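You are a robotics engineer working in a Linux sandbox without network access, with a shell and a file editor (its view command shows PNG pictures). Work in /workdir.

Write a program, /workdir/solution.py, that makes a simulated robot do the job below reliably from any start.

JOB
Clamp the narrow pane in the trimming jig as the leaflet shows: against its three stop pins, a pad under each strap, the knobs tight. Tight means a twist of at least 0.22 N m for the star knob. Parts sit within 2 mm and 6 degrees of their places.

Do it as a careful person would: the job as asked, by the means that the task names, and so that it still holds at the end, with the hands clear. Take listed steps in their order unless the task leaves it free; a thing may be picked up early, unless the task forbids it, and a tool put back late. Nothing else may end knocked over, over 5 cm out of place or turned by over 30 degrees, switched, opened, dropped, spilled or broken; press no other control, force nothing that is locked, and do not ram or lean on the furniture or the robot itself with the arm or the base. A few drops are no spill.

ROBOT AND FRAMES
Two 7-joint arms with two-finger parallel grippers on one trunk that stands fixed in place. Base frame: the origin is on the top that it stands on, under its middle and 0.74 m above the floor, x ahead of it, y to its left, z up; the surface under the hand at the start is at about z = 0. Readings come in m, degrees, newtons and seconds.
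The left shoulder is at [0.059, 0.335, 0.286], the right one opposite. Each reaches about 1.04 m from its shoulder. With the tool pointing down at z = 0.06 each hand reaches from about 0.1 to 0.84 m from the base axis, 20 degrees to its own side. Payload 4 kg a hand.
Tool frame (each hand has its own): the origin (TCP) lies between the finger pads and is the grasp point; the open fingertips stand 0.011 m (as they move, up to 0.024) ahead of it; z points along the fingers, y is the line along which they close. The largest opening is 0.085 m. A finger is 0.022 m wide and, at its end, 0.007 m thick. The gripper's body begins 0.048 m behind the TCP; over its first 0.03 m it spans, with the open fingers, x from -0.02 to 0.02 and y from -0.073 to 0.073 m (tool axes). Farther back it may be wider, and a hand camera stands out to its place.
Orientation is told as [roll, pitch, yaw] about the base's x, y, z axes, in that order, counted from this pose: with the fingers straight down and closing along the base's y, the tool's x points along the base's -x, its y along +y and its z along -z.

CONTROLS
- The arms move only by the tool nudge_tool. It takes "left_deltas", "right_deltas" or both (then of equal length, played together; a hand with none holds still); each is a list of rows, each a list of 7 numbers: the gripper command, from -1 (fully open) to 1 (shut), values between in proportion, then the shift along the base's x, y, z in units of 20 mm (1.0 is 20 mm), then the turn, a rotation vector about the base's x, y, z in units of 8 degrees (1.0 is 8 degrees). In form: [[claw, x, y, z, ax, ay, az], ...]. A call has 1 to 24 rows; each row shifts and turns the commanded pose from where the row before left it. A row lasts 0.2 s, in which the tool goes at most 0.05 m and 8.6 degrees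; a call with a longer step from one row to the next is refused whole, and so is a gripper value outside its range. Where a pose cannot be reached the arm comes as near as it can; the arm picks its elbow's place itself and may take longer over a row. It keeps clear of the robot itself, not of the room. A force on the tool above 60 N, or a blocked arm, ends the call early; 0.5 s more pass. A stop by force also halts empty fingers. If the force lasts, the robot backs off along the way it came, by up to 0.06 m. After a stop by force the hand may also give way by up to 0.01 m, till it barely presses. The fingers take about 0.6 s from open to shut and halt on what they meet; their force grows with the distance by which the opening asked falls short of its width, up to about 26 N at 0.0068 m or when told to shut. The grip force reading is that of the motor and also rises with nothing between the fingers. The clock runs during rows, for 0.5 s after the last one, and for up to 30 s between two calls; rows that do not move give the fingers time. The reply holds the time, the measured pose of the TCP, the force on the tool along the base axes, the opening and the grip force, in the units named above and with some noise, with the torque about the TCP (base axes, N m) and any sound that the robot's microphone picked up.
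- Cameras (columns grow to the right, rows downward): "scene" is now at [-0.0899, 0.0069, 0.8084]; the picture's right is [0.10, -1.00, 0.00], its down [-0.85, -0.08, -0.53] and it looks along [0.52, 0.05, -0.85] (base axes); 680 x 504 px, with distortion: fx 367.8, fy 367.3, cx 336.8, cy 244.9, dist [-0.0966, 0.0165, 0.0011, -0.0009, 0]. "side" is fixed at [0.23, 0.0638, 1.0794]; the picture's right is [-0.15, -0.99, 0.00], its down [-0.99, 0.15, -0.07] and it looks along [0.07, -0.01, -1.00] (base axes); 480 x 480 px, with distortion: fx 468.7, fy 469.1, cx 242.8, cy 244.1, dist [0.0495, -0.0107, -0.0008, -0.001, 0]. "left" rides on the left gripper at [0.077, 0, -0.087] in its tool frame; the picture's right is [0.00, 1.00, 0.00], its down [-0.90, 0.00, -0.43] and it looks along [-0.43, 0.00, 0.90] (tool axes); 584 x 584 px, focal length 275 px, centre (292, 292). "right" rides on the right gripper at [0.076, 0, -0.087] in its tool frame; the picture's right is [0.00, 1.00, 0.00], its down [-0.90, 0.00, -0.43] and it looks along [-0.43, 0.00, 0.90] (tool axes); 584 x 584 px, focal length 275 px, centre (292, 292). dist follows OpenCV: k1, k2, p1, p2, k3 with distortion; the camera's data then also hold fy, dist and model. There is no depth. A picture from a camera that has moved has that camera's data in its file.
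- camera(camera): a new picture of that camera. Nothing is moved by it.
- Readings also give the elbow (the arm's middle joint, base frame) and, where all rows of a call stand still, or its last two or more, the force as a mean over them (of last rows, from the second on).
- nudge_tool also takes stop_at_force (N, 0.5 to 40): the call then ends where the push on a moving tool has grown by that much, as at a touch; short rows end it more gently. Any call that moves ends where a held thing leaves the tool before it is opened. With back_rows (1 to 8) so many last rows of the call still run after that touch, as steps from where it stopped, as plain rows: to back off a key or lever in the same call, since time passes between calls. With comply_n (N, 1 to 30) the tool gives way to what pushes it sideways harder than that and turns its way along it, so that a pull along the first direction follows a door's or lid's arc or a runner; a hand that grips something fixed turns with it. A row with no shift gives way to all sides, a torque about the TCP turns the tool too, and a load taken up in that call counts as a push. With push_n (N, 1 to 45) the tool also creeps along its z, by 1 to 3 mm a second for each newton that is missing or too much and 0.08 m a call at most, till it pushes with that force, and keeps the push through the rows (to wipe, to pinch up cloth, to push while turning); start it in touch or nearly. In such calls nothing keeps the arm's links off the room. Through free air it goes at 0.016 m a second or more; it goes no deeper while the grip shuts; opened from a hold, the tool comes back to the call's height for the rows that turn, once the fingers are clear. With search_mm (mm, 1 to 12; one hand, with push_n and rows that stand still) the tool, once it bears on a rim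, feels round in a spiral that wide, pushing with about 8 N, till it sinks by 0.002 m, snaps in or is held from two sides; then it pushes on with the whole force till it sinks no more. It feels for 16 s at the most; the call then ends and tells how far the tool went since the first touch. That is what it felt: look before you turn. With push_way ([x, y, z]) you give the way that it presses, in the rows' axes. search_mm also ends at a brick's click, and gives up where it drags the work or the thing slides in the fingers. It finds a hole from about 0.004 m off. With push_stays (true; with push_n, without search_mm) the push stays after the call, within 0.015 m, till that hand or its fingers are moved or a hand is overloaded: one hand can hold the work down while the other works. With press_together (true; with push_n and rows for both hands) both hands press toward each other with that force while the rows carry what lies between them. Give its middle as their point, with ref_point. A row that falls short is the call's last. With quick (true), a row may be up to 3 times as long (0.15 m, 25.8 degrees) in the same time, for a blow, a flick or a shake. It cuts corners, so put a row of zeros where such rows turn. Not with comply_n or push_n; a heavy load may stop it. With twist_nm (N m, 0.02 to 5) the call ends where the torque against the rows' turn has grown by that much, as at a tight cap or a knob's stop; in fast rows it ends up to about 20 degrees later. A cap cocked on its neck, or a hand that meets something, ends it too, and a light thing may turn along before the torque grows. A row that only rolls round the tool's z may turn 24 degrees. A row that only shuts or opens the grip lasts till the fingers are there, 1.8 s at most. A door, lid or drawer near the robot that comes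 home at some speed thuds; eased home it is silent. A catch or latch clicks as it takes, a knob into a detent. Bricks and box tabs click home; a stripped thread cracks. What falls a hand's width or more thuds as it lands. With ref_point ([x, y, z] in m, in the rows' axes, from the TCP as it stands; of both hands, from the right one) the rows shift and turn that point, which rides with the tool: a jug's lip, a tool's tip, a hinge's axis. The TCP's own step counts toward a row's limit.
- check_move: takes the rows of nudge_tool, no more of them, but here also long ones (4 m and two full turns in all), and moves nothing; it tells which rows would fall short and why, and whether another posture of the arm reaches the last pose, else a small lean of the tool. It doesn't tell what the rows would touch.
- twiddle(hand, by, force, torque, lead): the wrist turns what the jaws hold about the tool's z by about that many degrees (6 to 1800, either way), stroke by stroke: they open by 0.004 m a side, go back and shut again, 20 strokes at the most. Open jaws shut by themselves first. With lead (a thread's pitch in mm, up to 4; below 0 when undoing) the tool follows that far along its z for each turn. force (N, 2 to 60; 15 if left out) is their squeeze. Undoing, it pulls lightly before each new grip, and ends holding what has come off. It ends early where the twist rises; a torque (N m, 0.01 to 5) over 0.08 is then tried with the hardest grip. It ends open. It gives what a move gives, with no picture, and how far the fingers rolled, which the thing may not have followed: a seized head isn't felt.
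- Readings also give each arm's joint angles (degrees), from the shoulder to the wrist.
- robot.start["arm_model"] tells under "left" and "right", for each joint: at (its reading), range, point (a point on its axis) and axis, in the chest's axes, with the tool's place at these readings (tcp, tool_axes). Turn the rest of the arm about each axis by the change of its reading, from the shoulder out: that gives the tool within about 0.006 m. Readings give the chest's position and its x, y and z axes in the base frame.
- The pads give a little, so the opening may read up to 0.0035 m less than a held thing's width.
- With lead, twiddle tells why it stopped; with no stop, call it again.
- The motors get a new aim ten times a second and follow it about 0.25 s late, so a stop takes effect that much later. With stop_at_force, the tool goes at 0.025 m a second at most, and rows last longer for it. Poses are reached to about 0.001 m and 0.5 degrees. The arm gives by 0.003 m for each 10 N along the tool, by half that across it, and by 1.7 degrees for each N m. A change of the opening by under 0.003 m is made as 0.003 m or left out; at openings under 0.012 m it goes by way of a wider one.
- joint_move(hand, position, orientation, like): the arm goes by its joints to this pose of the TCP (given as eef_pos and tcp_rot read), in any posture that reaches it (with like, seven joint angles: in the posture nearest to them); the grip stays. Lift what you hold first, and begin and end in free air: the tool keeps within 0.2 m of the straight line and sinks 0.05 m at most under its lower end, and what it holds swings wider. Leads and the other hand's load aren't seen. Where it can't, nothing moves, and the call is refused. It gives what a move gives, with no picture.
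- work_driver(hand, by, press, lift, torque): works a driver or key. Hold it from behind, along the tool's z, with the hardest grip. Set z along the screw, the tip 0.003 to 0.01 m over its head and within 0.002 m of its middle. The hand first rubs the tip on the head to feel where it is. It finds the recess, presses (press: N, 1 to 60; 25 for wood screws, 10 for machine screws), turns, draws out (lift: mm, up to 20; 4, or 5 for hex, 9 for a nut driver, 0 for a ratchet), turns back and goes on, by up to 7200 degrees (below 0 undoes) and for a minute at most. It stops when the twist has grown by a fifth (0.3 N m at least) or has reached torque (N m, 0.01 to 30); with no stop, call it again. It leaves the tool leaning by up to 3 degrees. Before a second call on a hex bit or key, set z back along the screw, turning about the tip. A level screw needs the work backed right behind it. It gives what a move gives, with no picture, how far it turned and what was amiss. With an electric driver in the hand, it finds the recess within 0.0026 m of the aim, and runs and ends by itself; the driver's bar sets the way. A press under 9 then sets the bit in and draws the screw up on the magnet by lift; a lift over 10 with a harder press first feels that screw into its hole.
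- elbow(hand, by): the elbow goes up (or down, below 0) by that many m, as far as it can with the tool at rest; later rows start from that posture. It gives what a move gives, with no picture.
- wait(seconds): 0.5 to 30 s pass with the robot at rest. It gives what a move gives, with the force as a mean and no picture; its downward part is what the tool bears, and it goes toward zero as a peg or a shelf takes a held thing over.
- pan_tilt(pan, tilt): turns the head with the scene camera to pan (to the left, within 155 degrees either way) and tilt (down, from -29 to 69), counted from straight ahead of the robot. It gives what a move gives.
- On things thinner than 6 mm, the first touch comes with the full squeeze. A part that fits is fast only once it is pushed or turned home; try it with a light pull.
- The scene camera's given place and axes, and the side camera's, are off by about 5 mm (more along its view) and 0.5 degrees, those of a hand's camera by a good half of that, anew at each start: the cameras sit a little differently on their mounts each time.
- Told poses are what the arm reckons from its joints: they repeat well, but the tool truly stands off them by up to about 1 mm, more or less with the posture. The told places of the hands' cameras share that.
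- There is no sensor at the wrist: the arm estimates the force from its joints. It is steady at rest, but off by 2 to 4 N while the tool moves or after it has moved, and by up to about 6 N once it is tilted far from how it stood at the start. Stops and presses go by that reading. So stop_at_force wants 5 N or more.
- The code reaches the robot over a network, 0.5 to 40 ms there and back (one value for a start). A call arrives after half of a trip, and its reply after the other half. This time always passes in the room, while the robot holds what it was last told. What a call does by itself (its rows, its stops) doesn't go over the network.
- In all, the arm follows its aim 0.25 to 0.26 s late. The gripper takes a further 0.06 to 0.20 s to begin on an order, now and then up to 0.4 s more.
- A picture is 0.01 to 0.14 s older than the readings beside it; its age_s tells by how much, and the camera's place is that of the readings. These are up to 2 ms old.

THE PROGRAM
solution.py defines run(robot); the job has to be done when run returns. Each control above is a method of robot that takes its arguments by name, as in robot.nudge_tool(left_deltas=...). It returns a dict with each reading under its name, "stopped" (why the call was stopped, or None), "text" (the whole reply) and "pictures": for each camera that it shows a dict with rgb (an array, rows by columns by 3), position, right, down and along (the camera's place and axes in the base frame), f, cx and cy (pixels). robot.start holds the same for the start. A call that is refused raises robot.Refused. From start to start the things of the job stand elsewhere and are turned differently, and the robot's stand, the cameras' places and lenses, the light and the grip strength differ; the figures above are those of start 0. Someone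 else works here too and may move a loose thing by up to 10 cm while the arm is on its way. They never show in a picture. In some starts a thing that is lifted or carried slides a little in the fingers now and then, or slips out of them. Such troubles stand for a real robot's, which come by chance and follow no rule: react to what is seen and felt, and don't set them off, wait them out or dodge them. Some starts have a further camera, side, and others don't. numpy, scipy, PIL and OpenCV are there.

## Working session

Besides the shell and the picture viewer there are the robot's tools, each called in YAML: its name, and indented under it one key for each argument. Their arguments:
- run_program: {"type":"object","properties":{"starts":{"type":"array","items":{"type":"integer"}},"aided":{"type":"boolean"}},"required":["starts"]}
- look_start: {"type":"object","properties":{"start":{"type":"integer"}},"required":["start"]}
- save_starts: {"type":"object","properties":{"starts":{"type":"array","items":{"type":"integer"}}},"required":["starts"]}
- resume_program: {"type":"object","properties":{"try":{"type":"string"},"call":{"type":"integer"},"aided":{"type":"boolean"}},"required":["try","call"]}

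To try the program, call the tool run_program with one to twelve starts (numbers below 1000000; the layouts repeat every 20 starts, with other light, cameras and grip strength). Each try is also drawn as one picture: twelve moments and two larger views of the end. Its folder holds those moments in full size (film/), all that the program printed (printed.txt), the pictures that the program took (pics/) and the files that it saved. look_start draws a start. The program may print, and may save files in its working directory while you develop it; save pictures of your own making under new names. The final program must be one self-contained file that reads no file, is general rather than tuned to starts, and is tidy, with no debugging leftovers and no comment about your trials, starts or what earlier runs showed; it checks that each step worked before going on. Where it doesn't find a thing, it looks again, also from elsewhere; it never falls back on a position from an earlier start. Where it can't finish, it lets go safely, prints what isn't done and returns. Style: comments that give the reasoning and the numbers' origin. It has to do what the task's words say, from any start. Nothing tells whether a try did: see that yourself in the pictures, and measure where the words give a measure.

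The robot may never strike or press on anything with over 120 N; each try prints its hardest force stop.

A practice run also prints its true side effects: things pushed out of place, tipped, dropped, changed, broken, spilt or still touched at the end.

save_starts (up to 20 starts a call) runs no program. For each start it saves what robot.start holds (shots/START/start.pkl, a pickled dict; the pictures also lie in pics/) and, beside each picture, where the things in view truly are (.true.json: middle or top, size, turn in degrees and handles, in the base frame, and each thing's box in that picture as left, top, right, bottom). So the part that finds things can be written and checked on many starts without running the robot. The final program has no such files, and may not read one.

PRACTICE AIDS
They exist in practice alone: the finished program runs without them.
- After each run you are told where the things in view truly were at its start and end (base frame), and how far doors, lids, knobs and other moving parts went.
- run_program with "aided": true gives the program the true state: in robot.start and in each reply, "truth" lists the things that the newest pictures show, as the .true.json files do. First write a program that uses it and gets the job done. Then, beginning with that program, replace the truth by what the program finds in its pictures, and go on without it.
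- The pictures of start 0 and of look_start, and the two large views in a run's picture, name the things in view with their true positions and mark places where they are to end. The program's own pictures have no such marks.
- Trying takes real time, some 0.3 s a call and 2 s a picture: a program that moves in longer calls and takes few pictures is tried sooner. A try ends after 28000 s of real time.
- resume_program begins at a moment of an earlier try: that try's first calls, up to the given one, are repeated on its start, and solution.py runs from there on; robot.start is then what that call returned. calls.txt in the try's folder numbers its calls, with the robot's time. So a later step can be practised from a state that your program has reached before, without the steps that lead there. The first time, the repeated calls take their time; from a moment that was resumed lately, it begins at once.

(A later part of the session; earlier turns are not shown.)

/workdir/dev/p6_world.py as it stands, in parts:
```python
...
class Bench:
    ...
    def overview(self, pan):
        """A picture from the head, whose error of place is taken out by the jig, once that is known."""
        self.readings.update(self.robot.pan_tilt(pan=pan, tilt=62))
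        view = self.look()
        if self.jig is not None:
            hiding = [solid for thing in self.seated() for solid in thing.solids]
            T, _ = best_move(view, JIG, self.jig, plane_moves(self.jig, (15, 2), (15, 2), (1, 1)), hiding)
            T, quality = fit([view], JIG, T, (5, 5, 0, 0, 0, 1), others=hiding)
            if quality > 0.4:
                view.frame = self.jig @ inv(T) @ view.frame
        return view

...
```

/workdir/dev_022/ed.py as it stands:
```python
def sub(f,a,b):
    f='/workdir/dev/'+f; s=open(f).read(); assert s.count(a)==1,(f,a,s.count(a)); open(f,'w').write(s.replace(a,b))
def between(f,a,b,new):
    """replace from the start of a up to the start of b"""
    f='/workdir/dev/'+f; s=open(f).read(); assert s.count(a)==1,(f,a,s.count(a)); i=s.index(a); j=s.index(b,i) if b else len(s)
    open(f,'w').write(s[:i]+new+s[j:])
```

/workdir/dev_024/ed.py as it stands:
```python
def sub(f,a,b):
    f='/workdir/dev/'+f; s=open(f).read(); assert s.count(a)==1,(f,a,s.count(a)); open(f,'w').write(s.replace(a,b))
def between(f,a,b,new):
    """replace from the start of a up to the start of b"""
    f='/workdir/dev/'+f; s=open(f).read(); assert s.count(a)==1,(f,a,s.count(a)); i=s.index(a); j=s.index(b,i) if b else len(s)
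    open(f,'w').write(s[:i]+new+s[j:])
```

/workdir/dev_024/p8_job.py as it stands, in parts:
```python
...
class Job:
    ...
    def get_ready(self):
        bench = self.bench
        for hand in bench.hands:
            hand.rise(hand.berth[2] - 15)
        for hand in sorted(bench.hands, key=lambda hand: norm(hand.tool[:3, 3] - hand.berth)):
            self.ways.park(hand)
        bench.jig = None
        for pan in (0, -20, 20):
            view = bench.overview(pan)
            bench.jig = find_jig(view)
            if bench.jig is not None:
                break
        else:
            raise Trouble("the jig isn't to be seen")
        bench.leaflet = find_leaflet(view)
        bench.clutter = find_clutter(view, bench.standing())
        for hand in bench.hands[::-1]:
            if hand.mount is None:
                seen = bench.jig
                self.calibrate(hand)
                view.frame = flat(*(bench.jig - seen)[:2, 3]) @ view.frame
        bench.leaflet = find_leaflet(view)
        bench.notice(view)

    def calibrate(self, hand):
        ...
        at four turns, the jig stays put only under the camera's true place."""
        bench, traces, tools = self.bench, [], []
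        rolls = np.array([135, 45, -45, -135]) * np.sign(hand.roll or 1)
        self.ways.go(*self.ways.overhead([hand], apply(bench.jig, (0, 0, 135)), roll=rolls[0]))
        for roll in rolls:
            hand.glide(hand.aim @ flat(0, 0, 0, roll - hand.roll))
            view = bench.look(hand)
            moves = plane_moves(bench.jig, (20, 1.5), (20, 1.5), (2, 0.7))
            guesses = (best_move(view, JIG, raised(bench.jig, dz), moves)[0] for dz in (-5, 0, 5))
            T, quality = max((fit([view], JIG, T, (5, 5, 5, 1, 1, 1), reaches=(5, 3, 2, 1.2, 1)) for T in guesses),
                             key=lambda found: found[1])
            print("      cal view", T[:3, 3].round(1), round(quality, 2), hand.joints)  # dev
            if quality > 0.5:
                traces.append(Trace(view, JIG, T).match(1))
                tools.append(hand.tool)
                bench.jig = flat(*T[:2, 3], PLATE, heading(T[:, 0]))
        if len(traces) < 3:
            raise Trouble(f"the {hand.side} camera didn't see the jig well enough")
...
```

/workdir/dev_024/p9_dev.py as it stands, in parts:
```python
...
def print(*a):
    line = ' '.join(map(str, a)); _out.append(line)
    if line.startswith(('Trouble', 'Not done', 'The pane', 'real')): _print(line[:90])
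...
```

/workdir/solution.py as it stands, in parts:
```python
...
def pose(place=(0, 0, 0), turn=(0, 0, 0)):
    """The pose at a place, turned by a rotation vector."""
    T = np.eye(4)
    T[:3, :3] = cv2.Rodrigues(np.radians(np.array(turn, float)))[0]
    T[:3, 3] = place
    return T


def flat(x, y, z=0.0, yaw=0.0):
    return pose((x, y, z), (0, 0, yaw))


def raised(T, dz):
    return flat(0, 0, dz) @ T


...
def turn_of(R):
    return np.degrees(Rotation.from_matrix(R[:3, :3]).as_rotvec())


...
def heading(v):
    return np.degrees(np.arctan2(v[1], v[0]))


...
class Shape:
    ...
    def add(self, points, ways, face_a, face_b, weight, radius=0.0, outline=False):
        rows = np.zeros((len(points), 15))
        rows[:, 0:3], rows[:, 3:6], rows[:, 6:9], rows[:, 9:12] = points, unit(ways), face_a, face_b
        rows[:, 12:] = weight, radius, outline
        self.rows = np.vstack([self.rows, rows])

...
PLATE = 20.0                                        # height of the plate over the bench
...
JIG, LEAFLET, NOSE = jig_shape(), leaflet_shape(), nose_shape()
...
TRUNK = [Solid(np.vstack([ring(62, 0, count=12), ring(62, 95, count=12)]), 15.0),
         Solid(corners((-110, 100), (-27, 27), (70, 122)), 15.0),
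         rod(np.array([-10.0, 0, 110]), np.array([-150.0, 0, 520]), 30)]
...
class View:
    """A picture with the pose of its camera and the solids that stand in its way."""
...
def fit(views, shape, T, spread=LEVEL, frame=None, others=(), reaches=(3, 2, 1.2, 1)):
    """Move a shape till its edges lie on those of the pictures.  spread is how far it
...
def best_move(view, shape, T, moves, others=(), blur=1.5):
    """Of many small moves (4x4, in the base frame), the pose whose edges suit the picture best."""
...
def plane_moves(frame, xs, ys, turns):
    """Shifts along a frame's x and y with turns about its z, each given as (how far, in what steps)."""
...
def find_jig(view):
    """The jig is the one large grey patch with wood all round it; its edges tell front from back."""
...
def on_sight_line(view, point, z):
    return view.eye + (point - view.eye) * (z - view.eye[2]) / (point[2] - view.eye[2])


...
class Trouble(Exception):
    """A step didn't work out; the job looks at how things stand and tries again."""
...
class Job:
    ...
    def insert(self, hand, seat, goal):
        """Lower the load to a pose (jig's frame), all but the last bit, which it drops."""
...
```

run_program:
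  starts: [6001,7002,8003,9005,10006,11008,12010,13011,14012,15015,16017,17004]

```text
start 6001: the program ran to its end; ended at 1186 s after 470 calls; force stops 0; side effects: none; picture: runs/025_start6001/film.png
truly, at the start (base frame, m): stop pin middle [0.286, 0.277, 0.017], turned -149.0 degrees; stop pin middle [0.423, 0.266, 0.017], turned -134.0 degrees; stop pin middle [0.466, 0.204, 0.017], turned -169.0 degrees; narrow framed pane middle [0.099, 0.165, 0.005], turned 33.0 degrees; plywood pad middle [0.141, 0.051, 0.006], turned 128.0 degrees; short clamp strap middle [0.388, -0.186, 0.006], turned -61.0 degrees; plywood pad middle [0.132, -0.185, 0.006], turned 59.0 degrees; short clamp strap middle [0.269, -0.159, 0.006], turned 54.0 degrees; star knob middle [0.17, -0.313, 0.011], turned -134.0 degrees; star knob middle [0.306, -0.369, 0.011], turned -79.0 degrees; leaflet middle [0.568, -0.04, 0.133], turned -95.0 degrees; pin block middle [0.355, 0.32, 0.01], turned -90.0 degrees
truly, at the end (base frame, m): stop pin middle [0.268, 0.1, 0.023], turned -151.0 degrees; stop pin middle [0.305, 0.135, 0.023], turned -163.0 degrees; stop pin middle [0.268, 0.0, 0.023], turned -139.0 degrees; narrow framed pane middle [0.304, 0.051, 0.025], turned 90.0 degrees; plywood pad middle [0.305, 0.006, 0.034], turned 90.0 degrees; short clamp strap middle [0.343, 0.095, 0.046], turned -90.0 degrees; plywood pad middle [0.305, 0.095, 0.034], turned 90.0 degrees; short clamp strap middle [0.342, 0.005, 0.046], turned -90.0 degrees; star knob middle [0.349, 0.005, 0.063], turned 174.0 degrees; star knob middle [0.349, 0.095, 0.063], turned 139.0 degrees
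The pane is clamped.

start 7002: the program ran to its end; ended at 1011 s after 437 calls; force stops 0; side effects: none; picture: runs/025_start7002/film.png
truly, at the start (base frame, m): stop pin middle [0.328, 0.415, 0.017], turned -137.0 degrees; stop pin middle [0.512, 0.236, 0.017], turned 70.0 degrees; stop pin middle [0.425, 0.184, 0.017], turned -83.0 degrees; narrow framed pane middle [0.186, 0.257, 0.005], turned 64.0 degrees; plywood pad middle [0.179, -0.129, 0.006], turned -104.0 degrees; short clamp strap middle [0.37, -0.218, 0.006], turned 96.0 degrees; plywood pad middle [0.21, -0.229, 0.006], turned -9.0 degrees; short clamp strap middle [0.26, -0.299, 0.006], turned -65.0 degrees; star knob middle [0.3, -0.457, 0.011], turned 108.0 degrees; star knob middle [0.443, -0.353, 0.011], turned -54.0 degrees; leaflet middle [0.609, -0.068, 0.133], turned -97.0 degrees; pin block middle [0.405, 0.27, 0.01], turned -90.0 degrees; tape measure middle [0.725, -0.48, 0.033], turned -115.0 degrees
truly, at the end (base frame, m): stop pin middle [0.355, 0.084, 0.023], turned 164.0 degrees; stop pin middle [0.319, 0.05, 0.023], turned 41.0 degrees; stop pin middle [0.318, -0.05, 0.023], turned -113.0 degrees; narrow framed pane middle [0.355, 0.001, 0.025], turned 90.0 degrees; plywood pad middle [0.355, -0.046, 0.034], turned -90.0 degrees; short clamp strap middle [0.392, -0.045, 0.046], turned -90.0 degrees; plywood pad middle [0.355, 0.045, 0.034], turned -91.0 degrees; short clamp strap middle [0.392, 0.044, 0.046], turned -90.0 degrees; star knob middle [0.399, 0.045, 0.063], turned 153.0 degrees; star knob middle [0.399, -0.045, 0.063], turned -29.0 degrees
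Trouble: the strap isn't where it seemed to be.
The pane is clamped.

start 8003: the program ran to its end; ended at 1422 s after 662 calls; force stops 0; side effects: none; picture: runs/025_start8003/film.png
truly, at the start (base frame, m): stop pin middle [0.333, 0.309, 0.017], turned 121.0 degrees; stop pin middle [0.581, 0.191, 0.017], turned 97.0 degrees; stop pin middle [0.508, 0.125, 0.017], turned -28.0 degrees; narrow framed pane middle [0.267, 0.246, 0.005], turned -88.0 degrees; plywood pad middle [0.203, -0.042, 0.006], turned 37.0 degrees; short clamp strap middle [0.436, -0.19, 0.006], turned 101.0 degrees; plywood pad middle [0.209, -0.186, 0.006], turned -93.0 degrees; short clamp strap middle [0.321, -0.273, 0.006], turned -40.0 degrees; star knob middle [0.18, -0.321, 0.011], turned 1.0 degrees; star knob middle [0.452, -0.336, 0.011], turned -145.0 degrees; pin block middle [0.405, 0.27, 0.01], turned -90.0 degrees; leaflet middle [0.678, -0.123, 0.133], turned -81.0 degrees
truly, at the end (base frame, m): stop pin middle [0.333, 0.309, 0.017], turned 121.0 degrees; stop pin middle [0.581, 0.191, 0.017], turned 97.0 degrees; stop pin middle [0.508, 0.125, 0.017], turned -28.0 degrees; narrow framed pane middle [0.267, 0.246, 0.005], turned -88.0 degrees; plywood pad middle [0.203, -0.042, 0.006], turned 37.0 degrees; short clamp strap middle [0.436, -0.19, 0.006], turned 101.0 degrees; plywood pad middle [0.209, -0.186, 0.006], turned -93.0 degrees; short clamp strap middle [0.321, -0.273, 0.006], turned -40.0 degrees; star knob middle [0.18, -0.321, 0.011], turned 1.0 degrees; star knob middle [0.452, -0.336, 0.011], turned -145.0 degrees
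Trouble: the right camera didn't see the jig well enough.
Trouble: the right camera didn't see the jig well enough.
Trouble: the right camera didn't see the jig well enough.
Trouble: the right camera didn't see the jig well enough.
Trouble: the right camera didn't see the jig well enough.
Trouble: the right camera didn't see the jig well enough.
Trouble: the right camera didn't see the jig well enough.
Trouble: the right camera didn't see the jig well enough.
Trouble: the right camera didn't see the jig well enough.
Trouble: the right camera didn't see the jig well enough.
Trouble: the right camera didn't see the jig well enough.
Trouble: the right camera didn't see the jig well enough.
Trouble: the right camera didn't see the jig well enough.
Trouble: the right camera didn't see the jig well enough.
Trouble: the right camera didn't see the jig well enough.
Trouble: the right camera didn't see the jig well enough.
Trouble: the right camera didn't see the jig well enough.
Trouble: the right camera didn't see the jig well enough.
Trouble: the right camera didn't see the jig well enough.
Trouble: the right camera didn't see the jig well enough.
Trouble: the right camera didn't see the jig well enough.
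Trouble: the right camera didn't see the jig well enough.
Trouble: the right camera didn't see the jig well enough.
Trouble: the right camera didn't see the jig well enough.
Trouble: the right camera didn't see the jig well enough.
Trouble: the right camera didn't see the jig well enough.
Trouble: the right camera didn't see the jig well enough.
Trouble: the right camera didn't see the jig well enough.
Trouble: the right camera didn't see the jig well enough.
Trouble: the right camera didn't see the jig well enough.
Trouble: the right camera didn't see the jig well enough.
Not done: end stop pin, left stop pin, right stop pin, pane, left pad, right pad, left strap, right strap, left star knob, right star knob.

start 9005: the program ran to its end; ended at 1222 s after 471 calls; force stops 0; side effects: none; picture: runs/025_start9005/film.png
truly, at the start (base frame, m): stop pin middle [0.492, 0.18, 0.017], turned -166.0 degrees; stop pin middle [0.493, 0.125, 0.017], turned -27.0 degrees; stop pin middle [0.479, -0.041, 0.017], turned -53.0 degrees; narrow framed pane middle [0.259, 0.076, 0.005], turned 70.0 degrees; plywood pad middle [0.218, -0.347, 0.006], turned 155.0 degrees; short clamp strap middle [0.509, -0.349, 0.006], turned 80.0 degrees; plywood pad middle [0.364, -0.476, 0.006], turned -162.0 degrees; short clamp strap middle [0.443, -0.42, 0.006], turned -80.0 degrees; star knob middle [0.199, -0.577, 0.011], turned -34.0 degrees; star knob middle [0.421, -0.552, 0.011], turned 4.0 degrees; leaflet middle [0.659, -0.066, 0.133], turned -79.0 degrees; pin block middle [0.405, 0.12, 0.01], turned -90.0 degrees
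truly, at the end (base frame, m): stop pin middle [0.318, -0.2, 0.023], turned 163.0 degrees; stop pin middle [0.319, -0.1, 0.023], turned -60.0 degrees; stop pin middle [0.355, -0.065, 0.023], turned -53.0 degrees; narrow framed pane middle [0.355, -0.149, 0.025], turned 90.0 degrees; plywood pad middle [0.355, -0.195, 0.034], turned -90.0 degrees; short clamp strap middle [0.392, -0.106, 0.046], turned -90.0 degrees; plywood pad middle [0.355, -0.105, 0.034], turned 90.0 degrees; short clamp strap middle [0.393, -0.195, 0.046], turned -89.0 degrees; star knob middle [0.399, -0.195, 0.063], turned -4.0 degrees; star knob middle [0.399, -0.105, 0.063], turned 26.0 degrees
The pane is clamped.

start 10006: the program ran to its end; ended at 1077 s after 427 calls; force stops 0; side effects: none; picture: runs/025_start10006/film.png
truly, at the start (base frame, m): stop pin middle [0.573, 0.444, 0.017], turned 127.0 degrees; stop pin middle [0.493, 0.337, 0.017], turned -22.0 degrees; stop pin middle [0.547, 0.271, 0.017], turned 0.0 degrees; narrow framed pane middle [0.273, 0.361, 0.005], turned 117.0 degrees; plywood pad middle [0.195, -0.03, 0.006], turned 28.0 degrees; short clamp strap middle [0.415, -0.067, 0.006], turned -56.0 degrees; plywood pad middle [0.287, -0.072, 0.006], turned -84.0 degrees; short clamp strap middle [0.336, -0.185, 0.006], turned -69.0 degrees; star knob middle [0.113, -0.238, 0.011], turned 45.0 degrees; star knob middle [0.256, -0.268, 0.011], turned 80.0 degrees; pin block middle [0.405, 0.37, 0.01], turned -90.0 degrees; leaflet middle [0.628, 0.008, 0.133], turned -100.0 degrees; masking tape middle [0.715, 0.58, 0.013], turned -90.0 degrees
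truly, at the end (base frame, m): stop pin middle [0.319, 0.05, 0.023], turned 67.0 degrees; stop pin middle [0.355, 0.185, 0.023], turned -54.0 degrees; stop pin middle [0.319, 0.15, 0.023], turned -31.0 degrees; narrow framed pane middle [0.355, 0.101, 0.025], turned 90.0 degrees; plywood pad middle [0.355, 0.055, 0.034], turned 91.0 degrees; short clamp strap middle [0.392, 0.145, 0.046], turned -90.0 degrees; plywood pad middle [0.355, 0.145, 0.034], turned -90.0 degrees; short clamp strap middle [0.393, 0.055, 0.046], turned -90.0 degrees; star knob middle [0.399, 0.055, 0.063], turned 15.0 degrees; star knob middle [0.399, 0.145, 0.063], turned 88.0 degrees
The pane is clamped.

start 11008: the program ran to its end; ended at 1215 s after 450 calls; force stops 0; side effects: none; picture: runs/025_start11008/film.png
truly, at the start (base frame, m): stop pin middle [0.268, 0.037, 0.017], turned -120.0 degrees; stop pin middle [0.259, 0.118, 0.017], turned -124.0 degrees; stop pin middle [0.442, 0.073, 0.017], turned 52.0 degrees; narrow framed pane middle [0.152, 0.072, 0.005], turned -47.0 degrees; plywood pad middle [0.138, -0.29, 0.006], turned -177.0 degrees; short clamp strap middle [0.373, -0.403, 0.006], turned 1.0 degrees; plywood pad middle [0.16, -0.422, 0.006], turned -23.0 degrees; short clamp strap middle [0.47, -0.527, 0.006], turned 179.0 degrees; star knob middle [0.261, -0.633, 0.011], turned 106.0 degrees; star knob middle [0.358, -0.558, 0.011], turned 171.0 degrees; leaflet middle [0.6, -0.222, 0.133], turned -93.0 degrees; tape measure middle [0.675, -0.68, 0.033], turned -115.0 degrees; pin block middle [0.355, 0.07, 0.01], turned -90.0 degrees
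truly, at the end (base frame, m): stop pin middle [0.269, -0.25, 0.023], turned -119.0 degrees; stop pin middle [0.269, -0.15, 0.023], turned -123.0 degrees; stop pin middle [0.305, -0.116, 0.023], turned 19.0 degrees; narrow framed pane middle [0.305, -0.2, 0.025], turned -90.0 degrees; plywood pad middle [0.305, -0.154, 0.034], turned -90.0 degrees; short clamp strap middle [0.342, -0.245, 0.046], turned -90.0 degrees; plywood pad middle [0.304, -0.245, 0.034], turned 90.0 degrees; short clamp strap middle [0.342, -0.156, 0.046], turned -90.0 degrees; star knob middle [0.349, -0.245, 0.063], turned 148.0 degrees; star knob middle [0.349, -0.155, 0.063], turned -159.0 degrees
The pane is clamped.

start 12010: the program ran to its end; ended at 1251 s after 483 calls; force stops 0; side effects: none; picture: runs/025_start12010/film.png
truly, at the start (base frame, m): stop pin middle [0.353, 0.4, 0.017], turned -28.0 degrees; stop pin middle [0.474, 0.254, 0.017], turned 76.0 degrees; stop pin middle [0.518, 0.05, 0.017], turned -16.0 degrees; narrow framed pane middle [0.227, 0.278, 0.005], turned -83.0 degrees; plywood pad middle [0.167, -0.045, 0.006], turned -42.0 degrees; short clamp strap middle [0.341, -0.193, 0.006], turned -102.0 degrees; plywood pad middle [0.11, -0.224, 0.006], turned -109.0 degrees; short clamp strap middle [0.456, -0.208, 0.006], turned -104.0 degrees; star knob middle [0.316, -0.381, 0.011], turned 149.0 degrees; star knob middle [0.446, -0.329, 0.011], turned -179.0 degrees; pin block middle [0.405, 0.27, 0.01], turned -90.0 degrees; leaflet middle [0.674, -0.02, 0.133], turned -100.0 degrees
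truly, at the end (base frame, m): stop pin middle [0.355, 0.084, 0.023], turned -93.0 degrees; stop pin middle [0.318, 0.05, 0.023], turned 43.0 degrees; stop pin middle [0.318, -0.05, 0.023], turned -48.0 degrees; narrow framed pane middle [0.355, 0.0, 0.025], turned -90.0 degrees; plywood pad middle [0.355, 0.045, 0.034], turned -90.0 degrees; short clamp strap middle [0.392, 0.044, 0.046], turned -90.0 degrees; plywood pad middle [0.356, -0.046, 0.034], turned -90.0 degrees; short clamp strap middle [0.393, -0.045, 0.046], turned -90.0 degrees; star knob middle [0.399, -0.045, 0.063], turned 146.0 degrees; star knob middle [0.399, 0.045, 0.063], turned 175.0 degrees
Trouble: the stop pin slipped out of the left hand.
Trouble: the pad slipped out of the left hand.
The pane is clamped.

start 13011: the program ran to its end; ended at 1392 s after 489 calls; force stops 0; side effects: none; picture: runs/025_start13011/film.png
truly, at the start (base frame, m): stop pin middle [0.513, 0.352, 0.017], turned 50.0 degrees; stop pin middle [0.497, 0.205, 0.017], turned -141.0 degrees; stop pin middle [0.446, 0.161, 0.017], turned -119.0 degrees; narrow framed pane middle [0.22, 0.289, 0.005], turned 87.0 degrees; plywood pad middle [0.296, -0.186, 0.006], turned -154.0 degrees; short clamp strap middle [0.496, -0.213, 0.006], turned 123.0 degrees; plywood pad middle [0.371, -0.22, 0.006], turned 20.0 degrees; short clamp strap middle [0.458, -0.301, 0.006], turned 116.0 degrees; star knob middle [0.256, -0.393, 0.011], turned 93.0 degrees; star knob middle [0.451, -0.414, 0.011], turned 166.0 degrees; leaflet middle [0.639, 0.089, 0.133], turned -92.0 degrees; pin block middle [0.405, 0.27, 0.01], turned -90.0 degrees; tape measure middle [0.725, -0.48, 0.033], turned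 -115.0 degrees
truly, at the end (base frame, m): stop pin middle [0.318, -0.05, 0.023], turned -8.0 degrees; stop pin middle [0.318, 0.05, 0.023], turned 4.0 degrees; stop pin middle [0.355, 0.085, 0.023], turned 79.0 degrees; narrow framed pane middle [0.354, 0.001, 0.025], turned 90.0 degrees; plywood pad middle [0.355, 0.045, 0.034], turned -90.0 degrees; short clamp strap middle [0.392, -0.046, 0.046], turned -89.0 degrees; plywood pad middle [0.354, -0.045, 0.034], turned 90.0 degrees; short clamp strap middle [0.393, 0.045, 0.046], turned -90.0 degrees; star knob middle [0.399, 0.045, 0.063], turned 23.0 degrees; star knob middle [0.399, -0.045, 0.063], turned 168.0 degrees
Trouble: the stop pin isn't where it seemed to be.
Trouble: the stop pin slipped out of the left hand.
The pane is clamped.

start 14012: the program ran to its end; ended at 1165 s after 429 calls; force stops 0; side effects: none; picture: runs/025_start14012/film.png
truly, at the start (base frame, m): stop pin middle [0.567, 0.281, 0.017], turned -41.0 degrees; stop pin middle [0.396, 0.278, 0.023], turned -100.0 degrees; stop pin middle [0.492, 0.244, 0.017], turned -160.0 degrees; narrow framed pane middle [0.264, 0.254, 0.005], turned -61.0 degrees; plywood pad middle [0.221, -0.111, 0.006], turned 159.0 degrees; short clamp strap middle [0.37, -0.195, 0.006], turned -6.0 degrees; plywood pad middle [0.21, -0.308, 0.006], turned -165.0 degrees; short clamp strap middle [0.286, -0.221, 0.006], turned -101.0 degrees; star knob middle [0.233, -0.377, 0.011], turned -34.0 degrees; star knob middle [0.408, -0.342, 0.011], turned -82.0 degrees; leaflet middle [0.64, -0.039, 0.133], turned -107.0 degrees; pin block middle [0.396, 0.278, 0.01], turned -100.0 degrees; tape measure middle [0.725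, -0.48, 0.033], turned -115.0 degrees
truly, at the end (base frame, m): stop pin middle [0.319, -0.05, 0.023], turned -100.0 degrees; stop pin middle [0.319, 0.05, 0.023], turned -131.0 degrees; stop pin middle [0.355, 0.084, 0.023], turned 169.0 degrees; narrow framed pane middle [0.355, 0.0, 0.025], turned -90.0 degrees; plywood pad middle [0.355, 0.044, 0.034], turned 90.0 degrees; short clamp strap middle [0.392, -0.045, 0.046], turned -90.0 degrees; plywood pad middle [0.355, -0.045, 0.034], turned -90.0 degrees; short clamp strap middle [0.393, 0.044, 0.046], turned -90.0 degrees; star knob middle [0.399, 0.045, 0.063], turned -67.0 degrees; star knob middle [0.399, -0.045, 0.063], turned -96.0 degrees
The pane is clamped.

start 15015: the program ran to its end; ended at 1054 s after 441 calls; force stops 0; side effects: none; picture: runs/025_start15015/film.png
truly, at the start (base frame, m): stop pin middle [0.381, 0.328, 0.017], turned -137.0 degrees; stop pin middle [0.337, 0.284, 0.017], turned 177.0 degrees; stop pin middle [0.378, 0.066, 0.017], turned 50.0 degrees; narrow framed pane middle [0.207, 0.236, 0.005], turned 140.0 degrees; plywood pad middle [0.214, -0.215, 0.006], turned 26.0 degrees; short clamp strap middle [0.511, -0.264, 0.006], turned -100.0 degrees; plywood pad middle [0.426, -0.423, 0.006], turned 154.0 degrees; short clamp strap middle [0.456, -0.346, 0.006], turned -111.0 degrees; star knob middle [0.212, -0.348, 0.011], turned 133.0 degrees; star knob middle [0.473, -0.5, 0.011], turned 151.0 degrees; leaflet middle [0.6, 0.006, 0.133], turned -85.0 degrees; pin block middle [0.405, 0.17, 0.01], turned -90.0 degrees
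truly, at the end (base frame, m): stop pin middle [0.355, -0.016, 0.023], turned -169.0 degrees; stop pin middle [0.319, -0.05, 0.023], turned 179.0 degrees; stop pin middle [0.319, -0.15, 0.023], turned 51.0 degrees; narrow framed pane middle [0.355, -0.1, 0.025], turned 90.0 degrees; plywood pad middle [0.355, -0.145, 0.034], turned -90.0 degrees; short clamp strap middle [0.392, -0.145, 0.046], turned -90.0 degrees; plywood pad middle [0.355, -0.055, 0.034], turned 90.0 degrees; short clamp strap middle [0.393, -0.056, 0.046], turned -90.0 degrees; star knob middle [0.399, -0.145, 0.063], turned 118.0 degrees; star knob middle [0.399, -0.055, 0.063], turned 174.0 degrees
Trouble: the pad isn't where it seemed to be.
The pane is clamped.

start 16017: the program ran to its end; ended at 1068 s after 457 calls; force stops 0; side effects: none; picture: runs/025_start16017/film.png
truly, at the start (base frame, m): stop pin middle [0.512, 0.227, 0.017], turned 61.0 degrees; stop pin middle [0.317, 0.109, 0.017], turned -150.0 degrees; stop pin middle [0.507, 0.044, 0.017], turned -150.0 degrees; narrow framed pane middle [0.159, 0.02, 0.005], turned -75.0 degrees; plywood pad middle [0.187, -0.192, 0.006], turned -96.0 degrees; short clamp strap middle [0.397, -0.288, 0.006], turned -149.0 degrees; plywood pad middle [0.26, -0.357, 0.006], turned 157.0 degrees; short clamp strap middle [0.476, -0.294, 0.006], turned 16.0 degrees; star knob middle [0.189, -0.322, 0.011], turned -101.0 degrees; star knob middle [0.268, -0.457, 0.011], turned 120.0 degrees; leaflet middle [0.657, -0.096, 0.133], turned -85.0 degrees; pin block middle [0.405, 0.17, 0.01], turned -90.0 degrees
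truly, at the end (base frame, m): stop pin middle [0.318, -0.05, 0.023], turned 29.0 degrees; stop pin middle [0.355, -0.015, 0.023], turned -151.0 degrees; stop pin middle [0.318, -0.15, 0.023], turned -177.0 degrees; narrow framed pane middle [0.354, -0.099, 0.025], turned 90.0 degrees; plywood pad middle [0.355, -0.145, 0.034], turned -90.0 degrees; short clamp strap middle [0.393, -0.055, 0.046], turned -90.0 degrees; plywood pad middle [0.355, -0.055, 0.034], turned 90.0 degrees; short clamp strap middle [0.393, -0.145, 0.046], turned -90.0 degrees; star knob middle [0.399, -0.055, 0.063], turned -124.0 degrees; star knob middle [0.399, -0.145, 0.063], turned 84.0 degrees
The pane is clamped.

start 17004: the program ran to its end; ended at 1085 s after 439 calls; force stops 0; side effects: none; picture: runs/025_start17004/film.png
truly, at the start (base frame, m): stop pin middle [0.489, 0.353, 0.017], turned 87.0 degrees; stop pin middle [0.48, 0.219, 0.017], turned 86.0 degrees; stop pin middle [0.42, 0.162, 0.009], turned -175.0 degrees; narrow framed pane middle [0.276, 0.31, 0.005], turned -84.0 degrees; plywood pad middle [0.217, -0.059, 0.006], turned -28.0 degrees; short clamp strap middle [0.339, -0.195, 0.006], turned -67.0 degrees; plywood pad middle [0.31, -0.285, 0.006], turned 109.0 degrees; short clamp strap middle [0.473, -0.201, 0.006], turned -83.0 degrees; star knob middle [0.216, -0.216, 0.011], turned 149.0 degrees; star knob middle [0.381, -0.28, 0.011], turned 31.0 degrees; pin block middle [0.405, 0.27, 0.01], turned -90.0 degrees; leaflet middle [0.678, 0.079, 0.133], turned -85.0 degrees
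truly, at the end (base frame, m): stop pin middle [0.319, 0.05, 0.023], turned 26.0 degrees; stop pin middle [0.355, 0.085, 0.023], turned 54.0 degrees; stop pin middle [0.319, -0.05, 0.023], turned -18.0 degrees; narrow framed pane middle [0.355, 0.001, 0.025], turned -90.0 degrees; plywood pad middle [0.355, 0.045, 0.034], turned -90.0 degrees; short clamp strap middle [0.392, -0.046, 0.046], turned -90.0 degrees; plywood pad middle [0.354, -0.045, 0.034], turned -90.0 degrees; short clamp strap middle [0.393, 0.044, 0.046], turned -90.0 degrees; star knob middle [0.399, -0.045, 0.063], turned 148.0 degrees; star knob middle [0.399, 0.045, 0.063], turned -14.0 degrees
The pane is clamped.
```

```bash
cd /workdir; cp solution.py /tmp/final_025.py; rm -rf dev_025; cp -r dev dev_025; ls runs/025_start8003/pics | head -30; head -30 runs/025_start8003/calls.txt; python3 - <<'E'
import cv2,numpy as np,glob
fs=sorted(glob.glob('runs/025_start8003/pics/*_right.png'))
print(fs[:6])
ims=[cv2.imread(f) for f in fs[1:5]]
cv2.imwrite('/tmp/v.png',np.vstack([np.hstack(ims[:2]),np.hstack(ims[2:])]))
E
```

```text
000_left.json
000_left.png
000_right.json
000_right.png
000_scene.json
000_scene.png
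000_side.json
000_side.png
015_scene.json
015_scene.png
024_right.json
024_right.png
027_right.json
027_right.png
029_right.json
029_right.png
032_right.json
032_right.png
043_scene.json
043_scene.png
052_right.json
052_right.png
055_right.json
055_right.png
057_right.json
057_right.png
060_right.json
060_right.png
070_scene.json
070_scene.png
1 1.0 s nudge_tool
2 1.9 s nudge_tool
3 3.7 s joint_move
4 6.9 s joint_move
5 8.4 s joint_move
6 10.6 s joint_move
7 12.7 s joint_move
8 16.2 s joint_move
9 17.5 s joint_move
10 19.6 s joint_move
11 20.7 s pan_tilt
12 20.7 s camera
13 25.3 s joint_move
14 26.8 s joint_move
15 29.4 s joint_move
16 31.5 s joint_move
17 33.4 s joint_move
18 34.3 s nudge_tool
19 34.3 s camera
20 38.4 s nudge_tool
21 38.5 s camera
22 43.0 s nudge_tool
23 43.0 s camera
24 47.6 s nudge_tool
25 47.6 s camera
26 49.8 s nudge_tool
27 54.0 s nudge_tool
28 55.8 s joint_move
29 58.3 s joint_move
30 60.4 s joint_move
['runs/025_start8003/pics/000_right.png', 'runs/025_start8003/pics/024_right.png', 'runs/025_start8003/pics/027_right.png', 'runs/025_start8003/pics/029_right.png', 'runs/025_start8003/pics/032_right.png', 'runs/025_start8003/pics/052_right.png']
```

View /tmp/v.png

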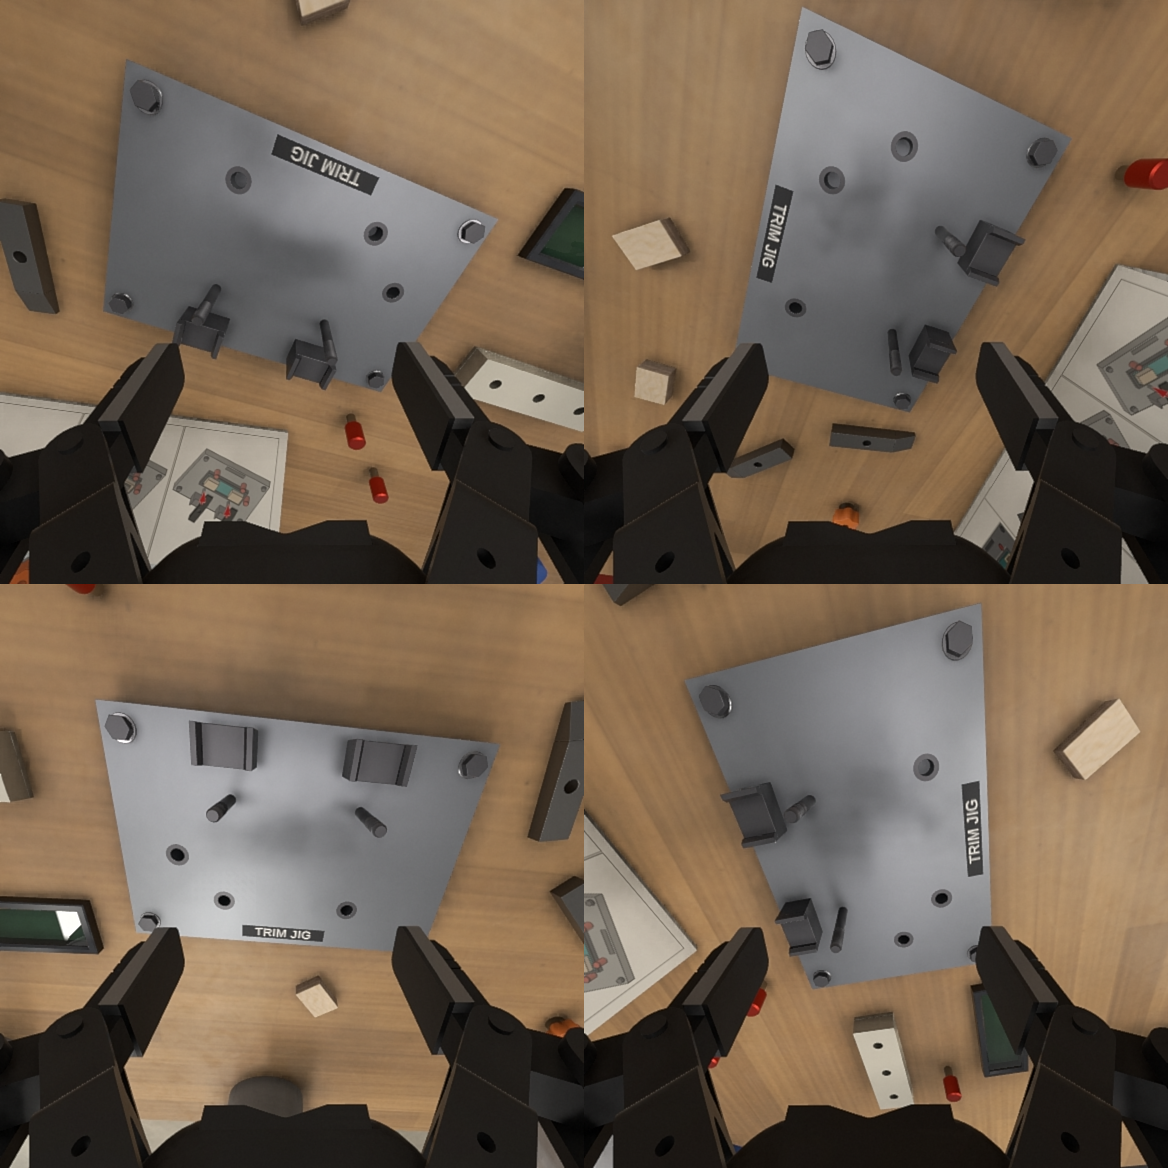

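```bash
cd /workdir; cat > dev/t_cal.py <<'E'
import sys,json,glob,cv2,numpy as np
sys.path.insert(0,'/workdir')
from solution import *
np.set_printoptions(suppress=True,linewidth=200)
def load(f):
    d=json.load(open(f)); d['rgb']=cv2.imread(f[:-4]+'png')[:,:,::-1]; return d
for f in sorted(glob.glob('runs/025_start8003/pics/*_scene.json'))[1:6]:
    v=View(load(f),TRUNK); J=find_jig(v); print(f,J[:3,3].round(1),heading(J[:,0]).round(1),fit([v],JIG,J,(10,10,5,0,0,10))[1])
    for yaw in (0,180):
        T=flat(365,0,0,yaw)@flat(-10,0,PLATE)
        T, s = best_move(v, JIG, T, plane_moves(T, (15, 2.5), (15, 2.5), (6, 1.5)))
        T,q=fit([v], JIG, T, (10, 10, 5, 0, 0, 10)); print('   ',yaw,round(s,2),T[:3,3].round(1),round(heading(T[:,0]),1),round(q,2))
v=View(load('runs/025_start8003/pics/015_scene.json'),TRUNK); J=find_jig(v)
print({k:x for k,x in load('runs/025_start8003/pics/024_right.json').items() if k!='rgb'})
for n in ('024','027','029','032'):
    v=View(load('runs/025_start8003/pics/%s_right.json'%n))
    for J0 in (J,flat(355,0,20)):
        moves = plane_moves(J0, (20, 1.5), (20, 1.5), (2, 0.7))
        guesses = (best_move(v, JIG, raised(J0, dz), moves)[0] for dz in (-5, 0, 5))
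        T, q = max((fit([v], JIG, T, (5, 5, 5, 1, 1, 1), reaches=(5, 3, 2, 1.2, 1)) for T in guesses), key=lambda found: found[1])
        print(n,T[:3,3].round(1),turn_of(T).round(1),round(q,2))
E
python3 dev/t_cal.py
```

```text
runs/025_start8003/pics/015_scene.json [365.2   1.8   0.4] 0.1 0.810408706373819
    0 0.5 [365.2   1.8   0.4] 0.1 0.81
    180 0.29 [374.   -2.4  23. ] -179.4 0.35
runs/025_start8003/pics/043_scene.json [364.9   1.7   0.7] 0.1 0.8145536263952988
    0 0.5 [365.    1.7   0.6] 0.1 0.81
    180 0.29 [383.2   1.4   3.9] -179.6 0.35
runs/025_start8003/pics/070_scene.json [365.1   1.7   0.2] 0.1 0.8150504010349953
    0 0.5 [365.1   1.7   0.2] 0.1 0.81
    180 0.29 [384.2   1.6   1.6] -179.7 0.36
runs/025_start8003/pics/096_scene.json [365.1   1.8   0.3] 0.1 0.8089515635273212
    0 0.5 [365.1   1.8   0.2] 0.1 0.81
    180 0.29 [383.1   1.2   3.9] -179.6 0.34
runs/025_start8003/pics/121_scene.json [365.1   1.7   0.3] 0.1 0.8120538989442504
    0 0.5 [365.1   1.7   0.3] 0.1 0.81
    180 0.29 [384.2   1.6   1.8] -179.6 0.36
{'position': [0.2941, -0.0247, 0.2219], 'right': [-0.3485, 0.9373, -0.0018], 'down': [0.8446, 0.3149, 0.4331], 'along': [0.4066, 0.1494, -0.9013], 'f': 275.0, 'cx': 292.0, 'cy': 292.0, 'age_s': 0.038}
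024 [352.2   5.    5. ] [ 0.8  0.  -0.1] 0.3
024 [354.1  -3.3  29.8] [-0.2 -0.6 -0. ] 0.89
027 [364.5  -3.6   8.7] [-1.  -0.4 -0.2] 0.3
027 [352.8   2.   30.1] [-0.6  0.1 -0. ] 0.87
029 [360.4   2.5  10.6] [ 0.3 -1.  -0. ] 0.33
029 [359.3   2.3  30.2] [ 0.2  0.5 -0. ] 0.9
032 [348.9  14.8   4. ] [ 0.5 -0.1 -0.1] 0.28
032 [357.8  -3.1  30.2] [ 0.4 -0.4  0. ] 0.87
```

View /workdir/runs/025_start8003/pics/015_scene.png

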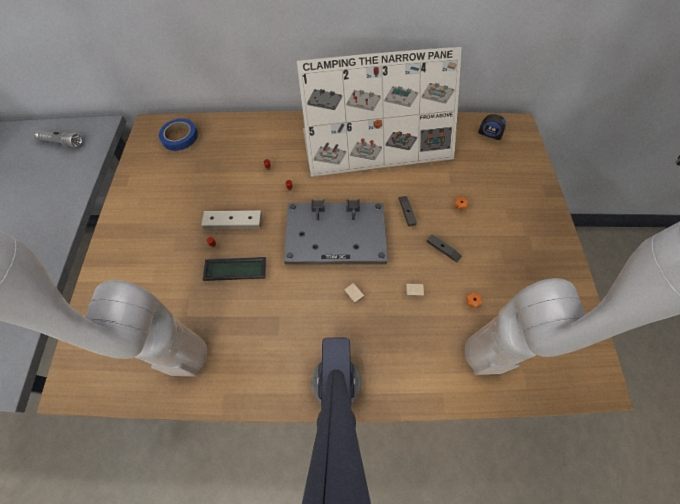

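```bash
cd /workdir; python3 - <<'E'
import re,glob,numpy as np
z=[];m=[]
seen=set()
for f in sorted(glob.glob('runs/0*_start*/dev.txt')):
    st=f.split('start')[1].split('/')[0]
    if st in seen: continue
    s=open(f).read()
    c=re.findall(r'cal (left|right) \[(.*?)\]',s)
    if len(c)<2: continue
    seen.add(st)
    for side,v in c: m.append(list(map(float,v.split())))
    z+=[float(v.split()[2])-20 for v in re.findall(r'cal view \[(.*?)\]',s)][::4]
m=np.array(m); print(len(m)); print(m.mean(0).round(1),m.std(0).round(2),(m-m.mean(0)).min(0).round(1),(m-m.mean(0)).max(0).round(1)); print(np.std(z).round(1),np.sort(z).round(0))
E
cat > dev/t_head.py <<'E'
import sys,json,glob,cv2,numpy as np
sys.path.insert(0,'/workdir')
from solution import *
np.set_printoptions(suppress=True,linewidth=200)
def load(f):
    d=json.load(open(f)); d['rgb']=cv2.imread(f[:-4]+'png')[:,:,::-1]; return d
zs=[]
for r in sorted(glob.glob('runs/02[1245]_start*')):
    f=sorted(glob.glob(r+'/pics/*_scene.json'))[1]
    v=View(load(f),TRUNK); J=find_jig(v)
    if J is None: print(r,None); continue
    P=on_sight_line(v,J[:3,3],PLATE)
    zs.append(J[2,3]-20)
    print(r,J[:3,3].round(1),P.round(1),round(fit([v],JIG,J,(10,10,5,0,0,10))[1],2))
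print(np.mean(zs),np.std(zs))
E
python3 dev/t_head.py
```

```text
176
[ 76.1  -0.1 -86.4 -20.  -20.   88.4] [2.1  1.89 2.88 0.2  0.2  0.14] [-5.8 -4.3 -7.9 -0.5 -0.5 -0.5] [6.4 5.8 8.5 0.6 0.6 0.3]
2.9 [-9. -6. -5. -5. -5. -5. -5. -4. -4. -4. -4. -4. -4. -4. -4. -4. -4. -4.
 -4. -4. -3. -3. -3. -3. -3. -3. -3. -3. -3. -3. -3. -2. -2. -2. -2. -2.
 -2. -2. -2. -2. -2. -2. -1. -1. -1. -1. -1. -1. -1. -1. -1. -1. -1. -1.
 -1. -1. -1. -1. -1. -1. -1. -1. -1. -1. -1. -1. -1. -0. -0. -0. -0. -0.
 -0. -0. -0. -0. -0. -0. -0. -0.  0.  0.  0.  0.  0.  0.  0.  0.  0.  0.
  0.  0.  0.  0.  0.  0.  0.  0.  0.  0.  0.  0.  1.  1.  1.  1.  1.  1.
  1.  1.  1.  1.  1.  1.  1.  1.  1.  1.  1.  1.  1.  2.  2.  2.  2.  2.
  2.  2.  2.  2.  2.  2.  2.  2.  2.  2.  2.  2.  2.  2.  2.  2.  3.  3.
  3.  3.  3.  3.  3.  3.  3.  3.  3.  3.  3.  4.  4.  4.  4.  4.  4.  4.
  4.  4.  5.  5.  5.  5.  5.  6.  6.  6.  7.  7.  8.  8.]
runs/021_start49 [360.   -3.6  10.1] [354.3  -3.6  20. ] 0.82
runs/021_start50 [351.2   3.   24.8] [354.   3.  20.] 0.84
runs/021_start51 [357.4   1.6  26.1] [361.    1.7  20. ] 0.82
runs/021_start52 [351.1   0.4  16.5] [349.1   0.4  20. ] 0.83
runs/021_start53 [ 305.7 -189.8   28.3] [ 310.  -191.8   20. ] 0.77
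runs/021_start54 [357.6   1.5  14.3] [354.4   1.4  20. ] 0.84
runs/021_start55 [ 344.6 -101.4   19.3] [ 344.2 -101.3   20. ] 0.83
runs/021_start57 [ 352.8 -103.1   10.3] [ 347.3 -101.8   20. ] 0.81
runs/021_start58 [351.7  97.4  17. ] [350.   97.1  20. ] 0.8
runs/021_start59 [ 357.5 -258.6   16.3] [ 355.3 -257.4   20. ] 0.78
runs/021_start60 [358.4  96.9  11.9] [353.7  95.9  20. ] 0.81
runs/021_start61 [299.1  50.2  17.9] [298.1  50.   20. ] 0.84
runs/022_start118 [358.1 103.   21. ] [358.7 103.2  20. ] 0.79
runs/022_start62 [356.4   6.1  25.7] [359.7   6.1  20. ] 0.85
runs/022_start63 [359.7  11.3  16.2] [357.6  11.2  20. ] 0.82
runs/022_start64 [351.5   1.9  26.6] [355.3   1.9  20. ] 0.82
runs/022_start65 [ 343.7 -152.6   25.6] [ 346.8 -153.7   20. ] 0.81
runs/022_start66 [350.8 100.4  18.3] [349.8 100.2  20. ] 0.8
runs/022_start67 [356.   -7.3  10.8] [350.8  -7.2  20. ] 0.83
runs/022_start68 [ 310.6 -204.    25.9] [ 313.7 -205.5   20. ] 0.78
runs/022_start76 [352.7   1.2  15.6] [350.2   1.1  20. ] 0.82
runs/022_start81 [306.1  51.1  19.3] [305.8  51.1  20. ] 0.79
runs/022_start92 [356.2   0.8  17.5] [354.7   0.8  20. ] 0.82
runs/022_start97 [351.6 -99.9  13.4] [347.8 -99.1  20. ] 0.82
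runs/024_start200 [357.8 101.4  15.4] [355.1 100.8  20. ] 0.81
runs/024_start2016 [357.9   0.6  16.7] [356.1   0.6  20. ] 0.82
runs/024_start301 [298.7  54.4  23.2] [300.3  54.7  20. ] 0.81
runs/024_start3017 [ 345.9 -109.3   28. ] [ 350.5 -110.4   20. ] 0.79
runs/024_start4018 [360.5  97.8  24.3] [363.   98.4  20. ] 0.78
runs/024_start404 [353.7  -3.7  19.8] [353.6  -3.7  20. ] 0.83
runs/024_start5019 [ 350.8 -249.2   17.3] [ 349.2 -248.4   20. ] 0.78
runs/024_start507 [355.4  -2.2  29.5] [361.   -2.3  20. ] 0.8
runs/024_start608 [ 299.8 -197.7   30.7] [ 305.2 -200.4   20. ] 0.75
runs/024_start709 [357.9  -5.2  15.1] [355.1  -5.2  20. ] 0.82
runs/024_start813 [ 298.2 -198.    21.4] [ 298.9 -198.4   20. ] 0.79
runs/024_start914 [361.7   6.5  12.3] [357.3   6.4  20. ] 0.83
runs/025_start10006 [353.1  95.6  20. ] [353.1  95.6  20. ] 0.83
runs/025_start11008 [ 298.7 -201.3   18.9] [ 298.1 -201.    20. ] 0.79
runs/025_start12010 [361.7   4.7  26.7] [365.7   4.7  20. ] 0.8
runs/025_start13011 [356.3   0.3  27.9] [360.9   0.3  20. ] 0.84
runs/025_start14012 [353.7  -7.2  17.8] [352.4  -7.1  20. ] 0.82
runs/025_start15015 [356.5 -97.3  16.8] [354.7 -96.9  20. ] 0.79
runs/025_start16017 [ 357.8 -104.9   17.1] [ 356.2 -104.5   20. ] 0.82
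runs/025_start17004 [357.    0.1  18.5] [356.1   0.1  20. ] 0.82
runs/025_start6001 [306.4  49.1  20.3] [306.5  49.1  20. ] 0.82
runs/025_start7002 [354.6  -0.1  17.6] [353.2  -0.1  20. ] 0.82
runs/025_start8003 [365.2   1.8   0.4] [353.9   1.7  20. ] 0.81
runs/025_start9005 [ 346.  -150.6   17.1] [ 344.4 -150.    20. ] 0.82
-0.7946113388801024 5.954071744128566
```

```bash
cd /workdir; python3 - <<'E'
import sys
sys.path.insert(0,'dev')
from ed import *
sub('p8_job.py','''            bench.jig = find_jig(view)
            if bench.jig is not None:
                break
        else:
            raise Trouble("the jig isn't to be seen")
''','''            seen = find_jig(view)
            if seen is not None:
                break
        else:
            raise Trouble("the jig isn't to be seen")
        # The head camera's place is least sure along its view; the plate's known height sets that right.
        shift = pose(on_sight_line(view, seen[:3, 3], PLATE) - seen[:3, 3])
        bench.jig, view.frame = shift @ seen, shift @ view.frame
''')
sub('p8_job.py','''            guesses = (best_move(view, JIG, raised(bench.jig, dz), moves)[0] for dz in (-5, 0, 5))
''','''            # A fit bridges 5 mm of height, so these guesses cover five times the camera's usual error.
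            guesses = (best_move(view, JIG, raised(bench.jig, dz), moves)[0] for dz in (-12, -6, 0, 6, 12))
''')
sub('p6_world.py','''fit([view], JIG, T, (5, 5, 0, 0, 0, 1), others=hiding)''','''fit([view], JIG, T, (5, 5, 8, 0, 0, 1), others=hiding)''')
E
sh build.sh; cat > /tmp/t_ov.py <<'E'
import sys,json,glob,cv2,numpy as np
sys.path.insert(0,'/workdir')
from solution import *
np.set_printoptions(suppress=True,linewidth=200)
def load(f):
    d=json.load(open(f)); d['rgb']=cv2.imread(f[:-4]+'png')[:,:,::-1]; return d
J=flat(355,0,20)
for r in ('025_start8003','024_start507','021_start49','025_start12010'):
    f=sorted(glob.glob('runs/'+r+'/pics/*_scene.json'))[1]
    v=View(load(f),TRUNK)
    for sz in (0,8):
        T,_=best_move(v,JIG,J,plane_moves(J,(15,2),(15,2),(1,1)))
        T,q=fit([v],JIG,T,(5,5,sz,0,0,1)); print(r,sz,T[:3,3].round(1),round(q,2))
E
python3 /tmp/t_ov.py; cat runs/*/dev.txt | grep "   cal [lr]" | sed 's/.*\] \([0-9.]*\) \[.*/\1/' | sort -n | tail -3; cat runs/0[12]*/dev.txt | grep "cal view" | sed 's/.*\] \([0-9.]*\) \[.*/\1/' | sort -n | head -5
```

```text
0.31
0.38
0.39
0.42
0.44
0.53
0.55
0.8
```

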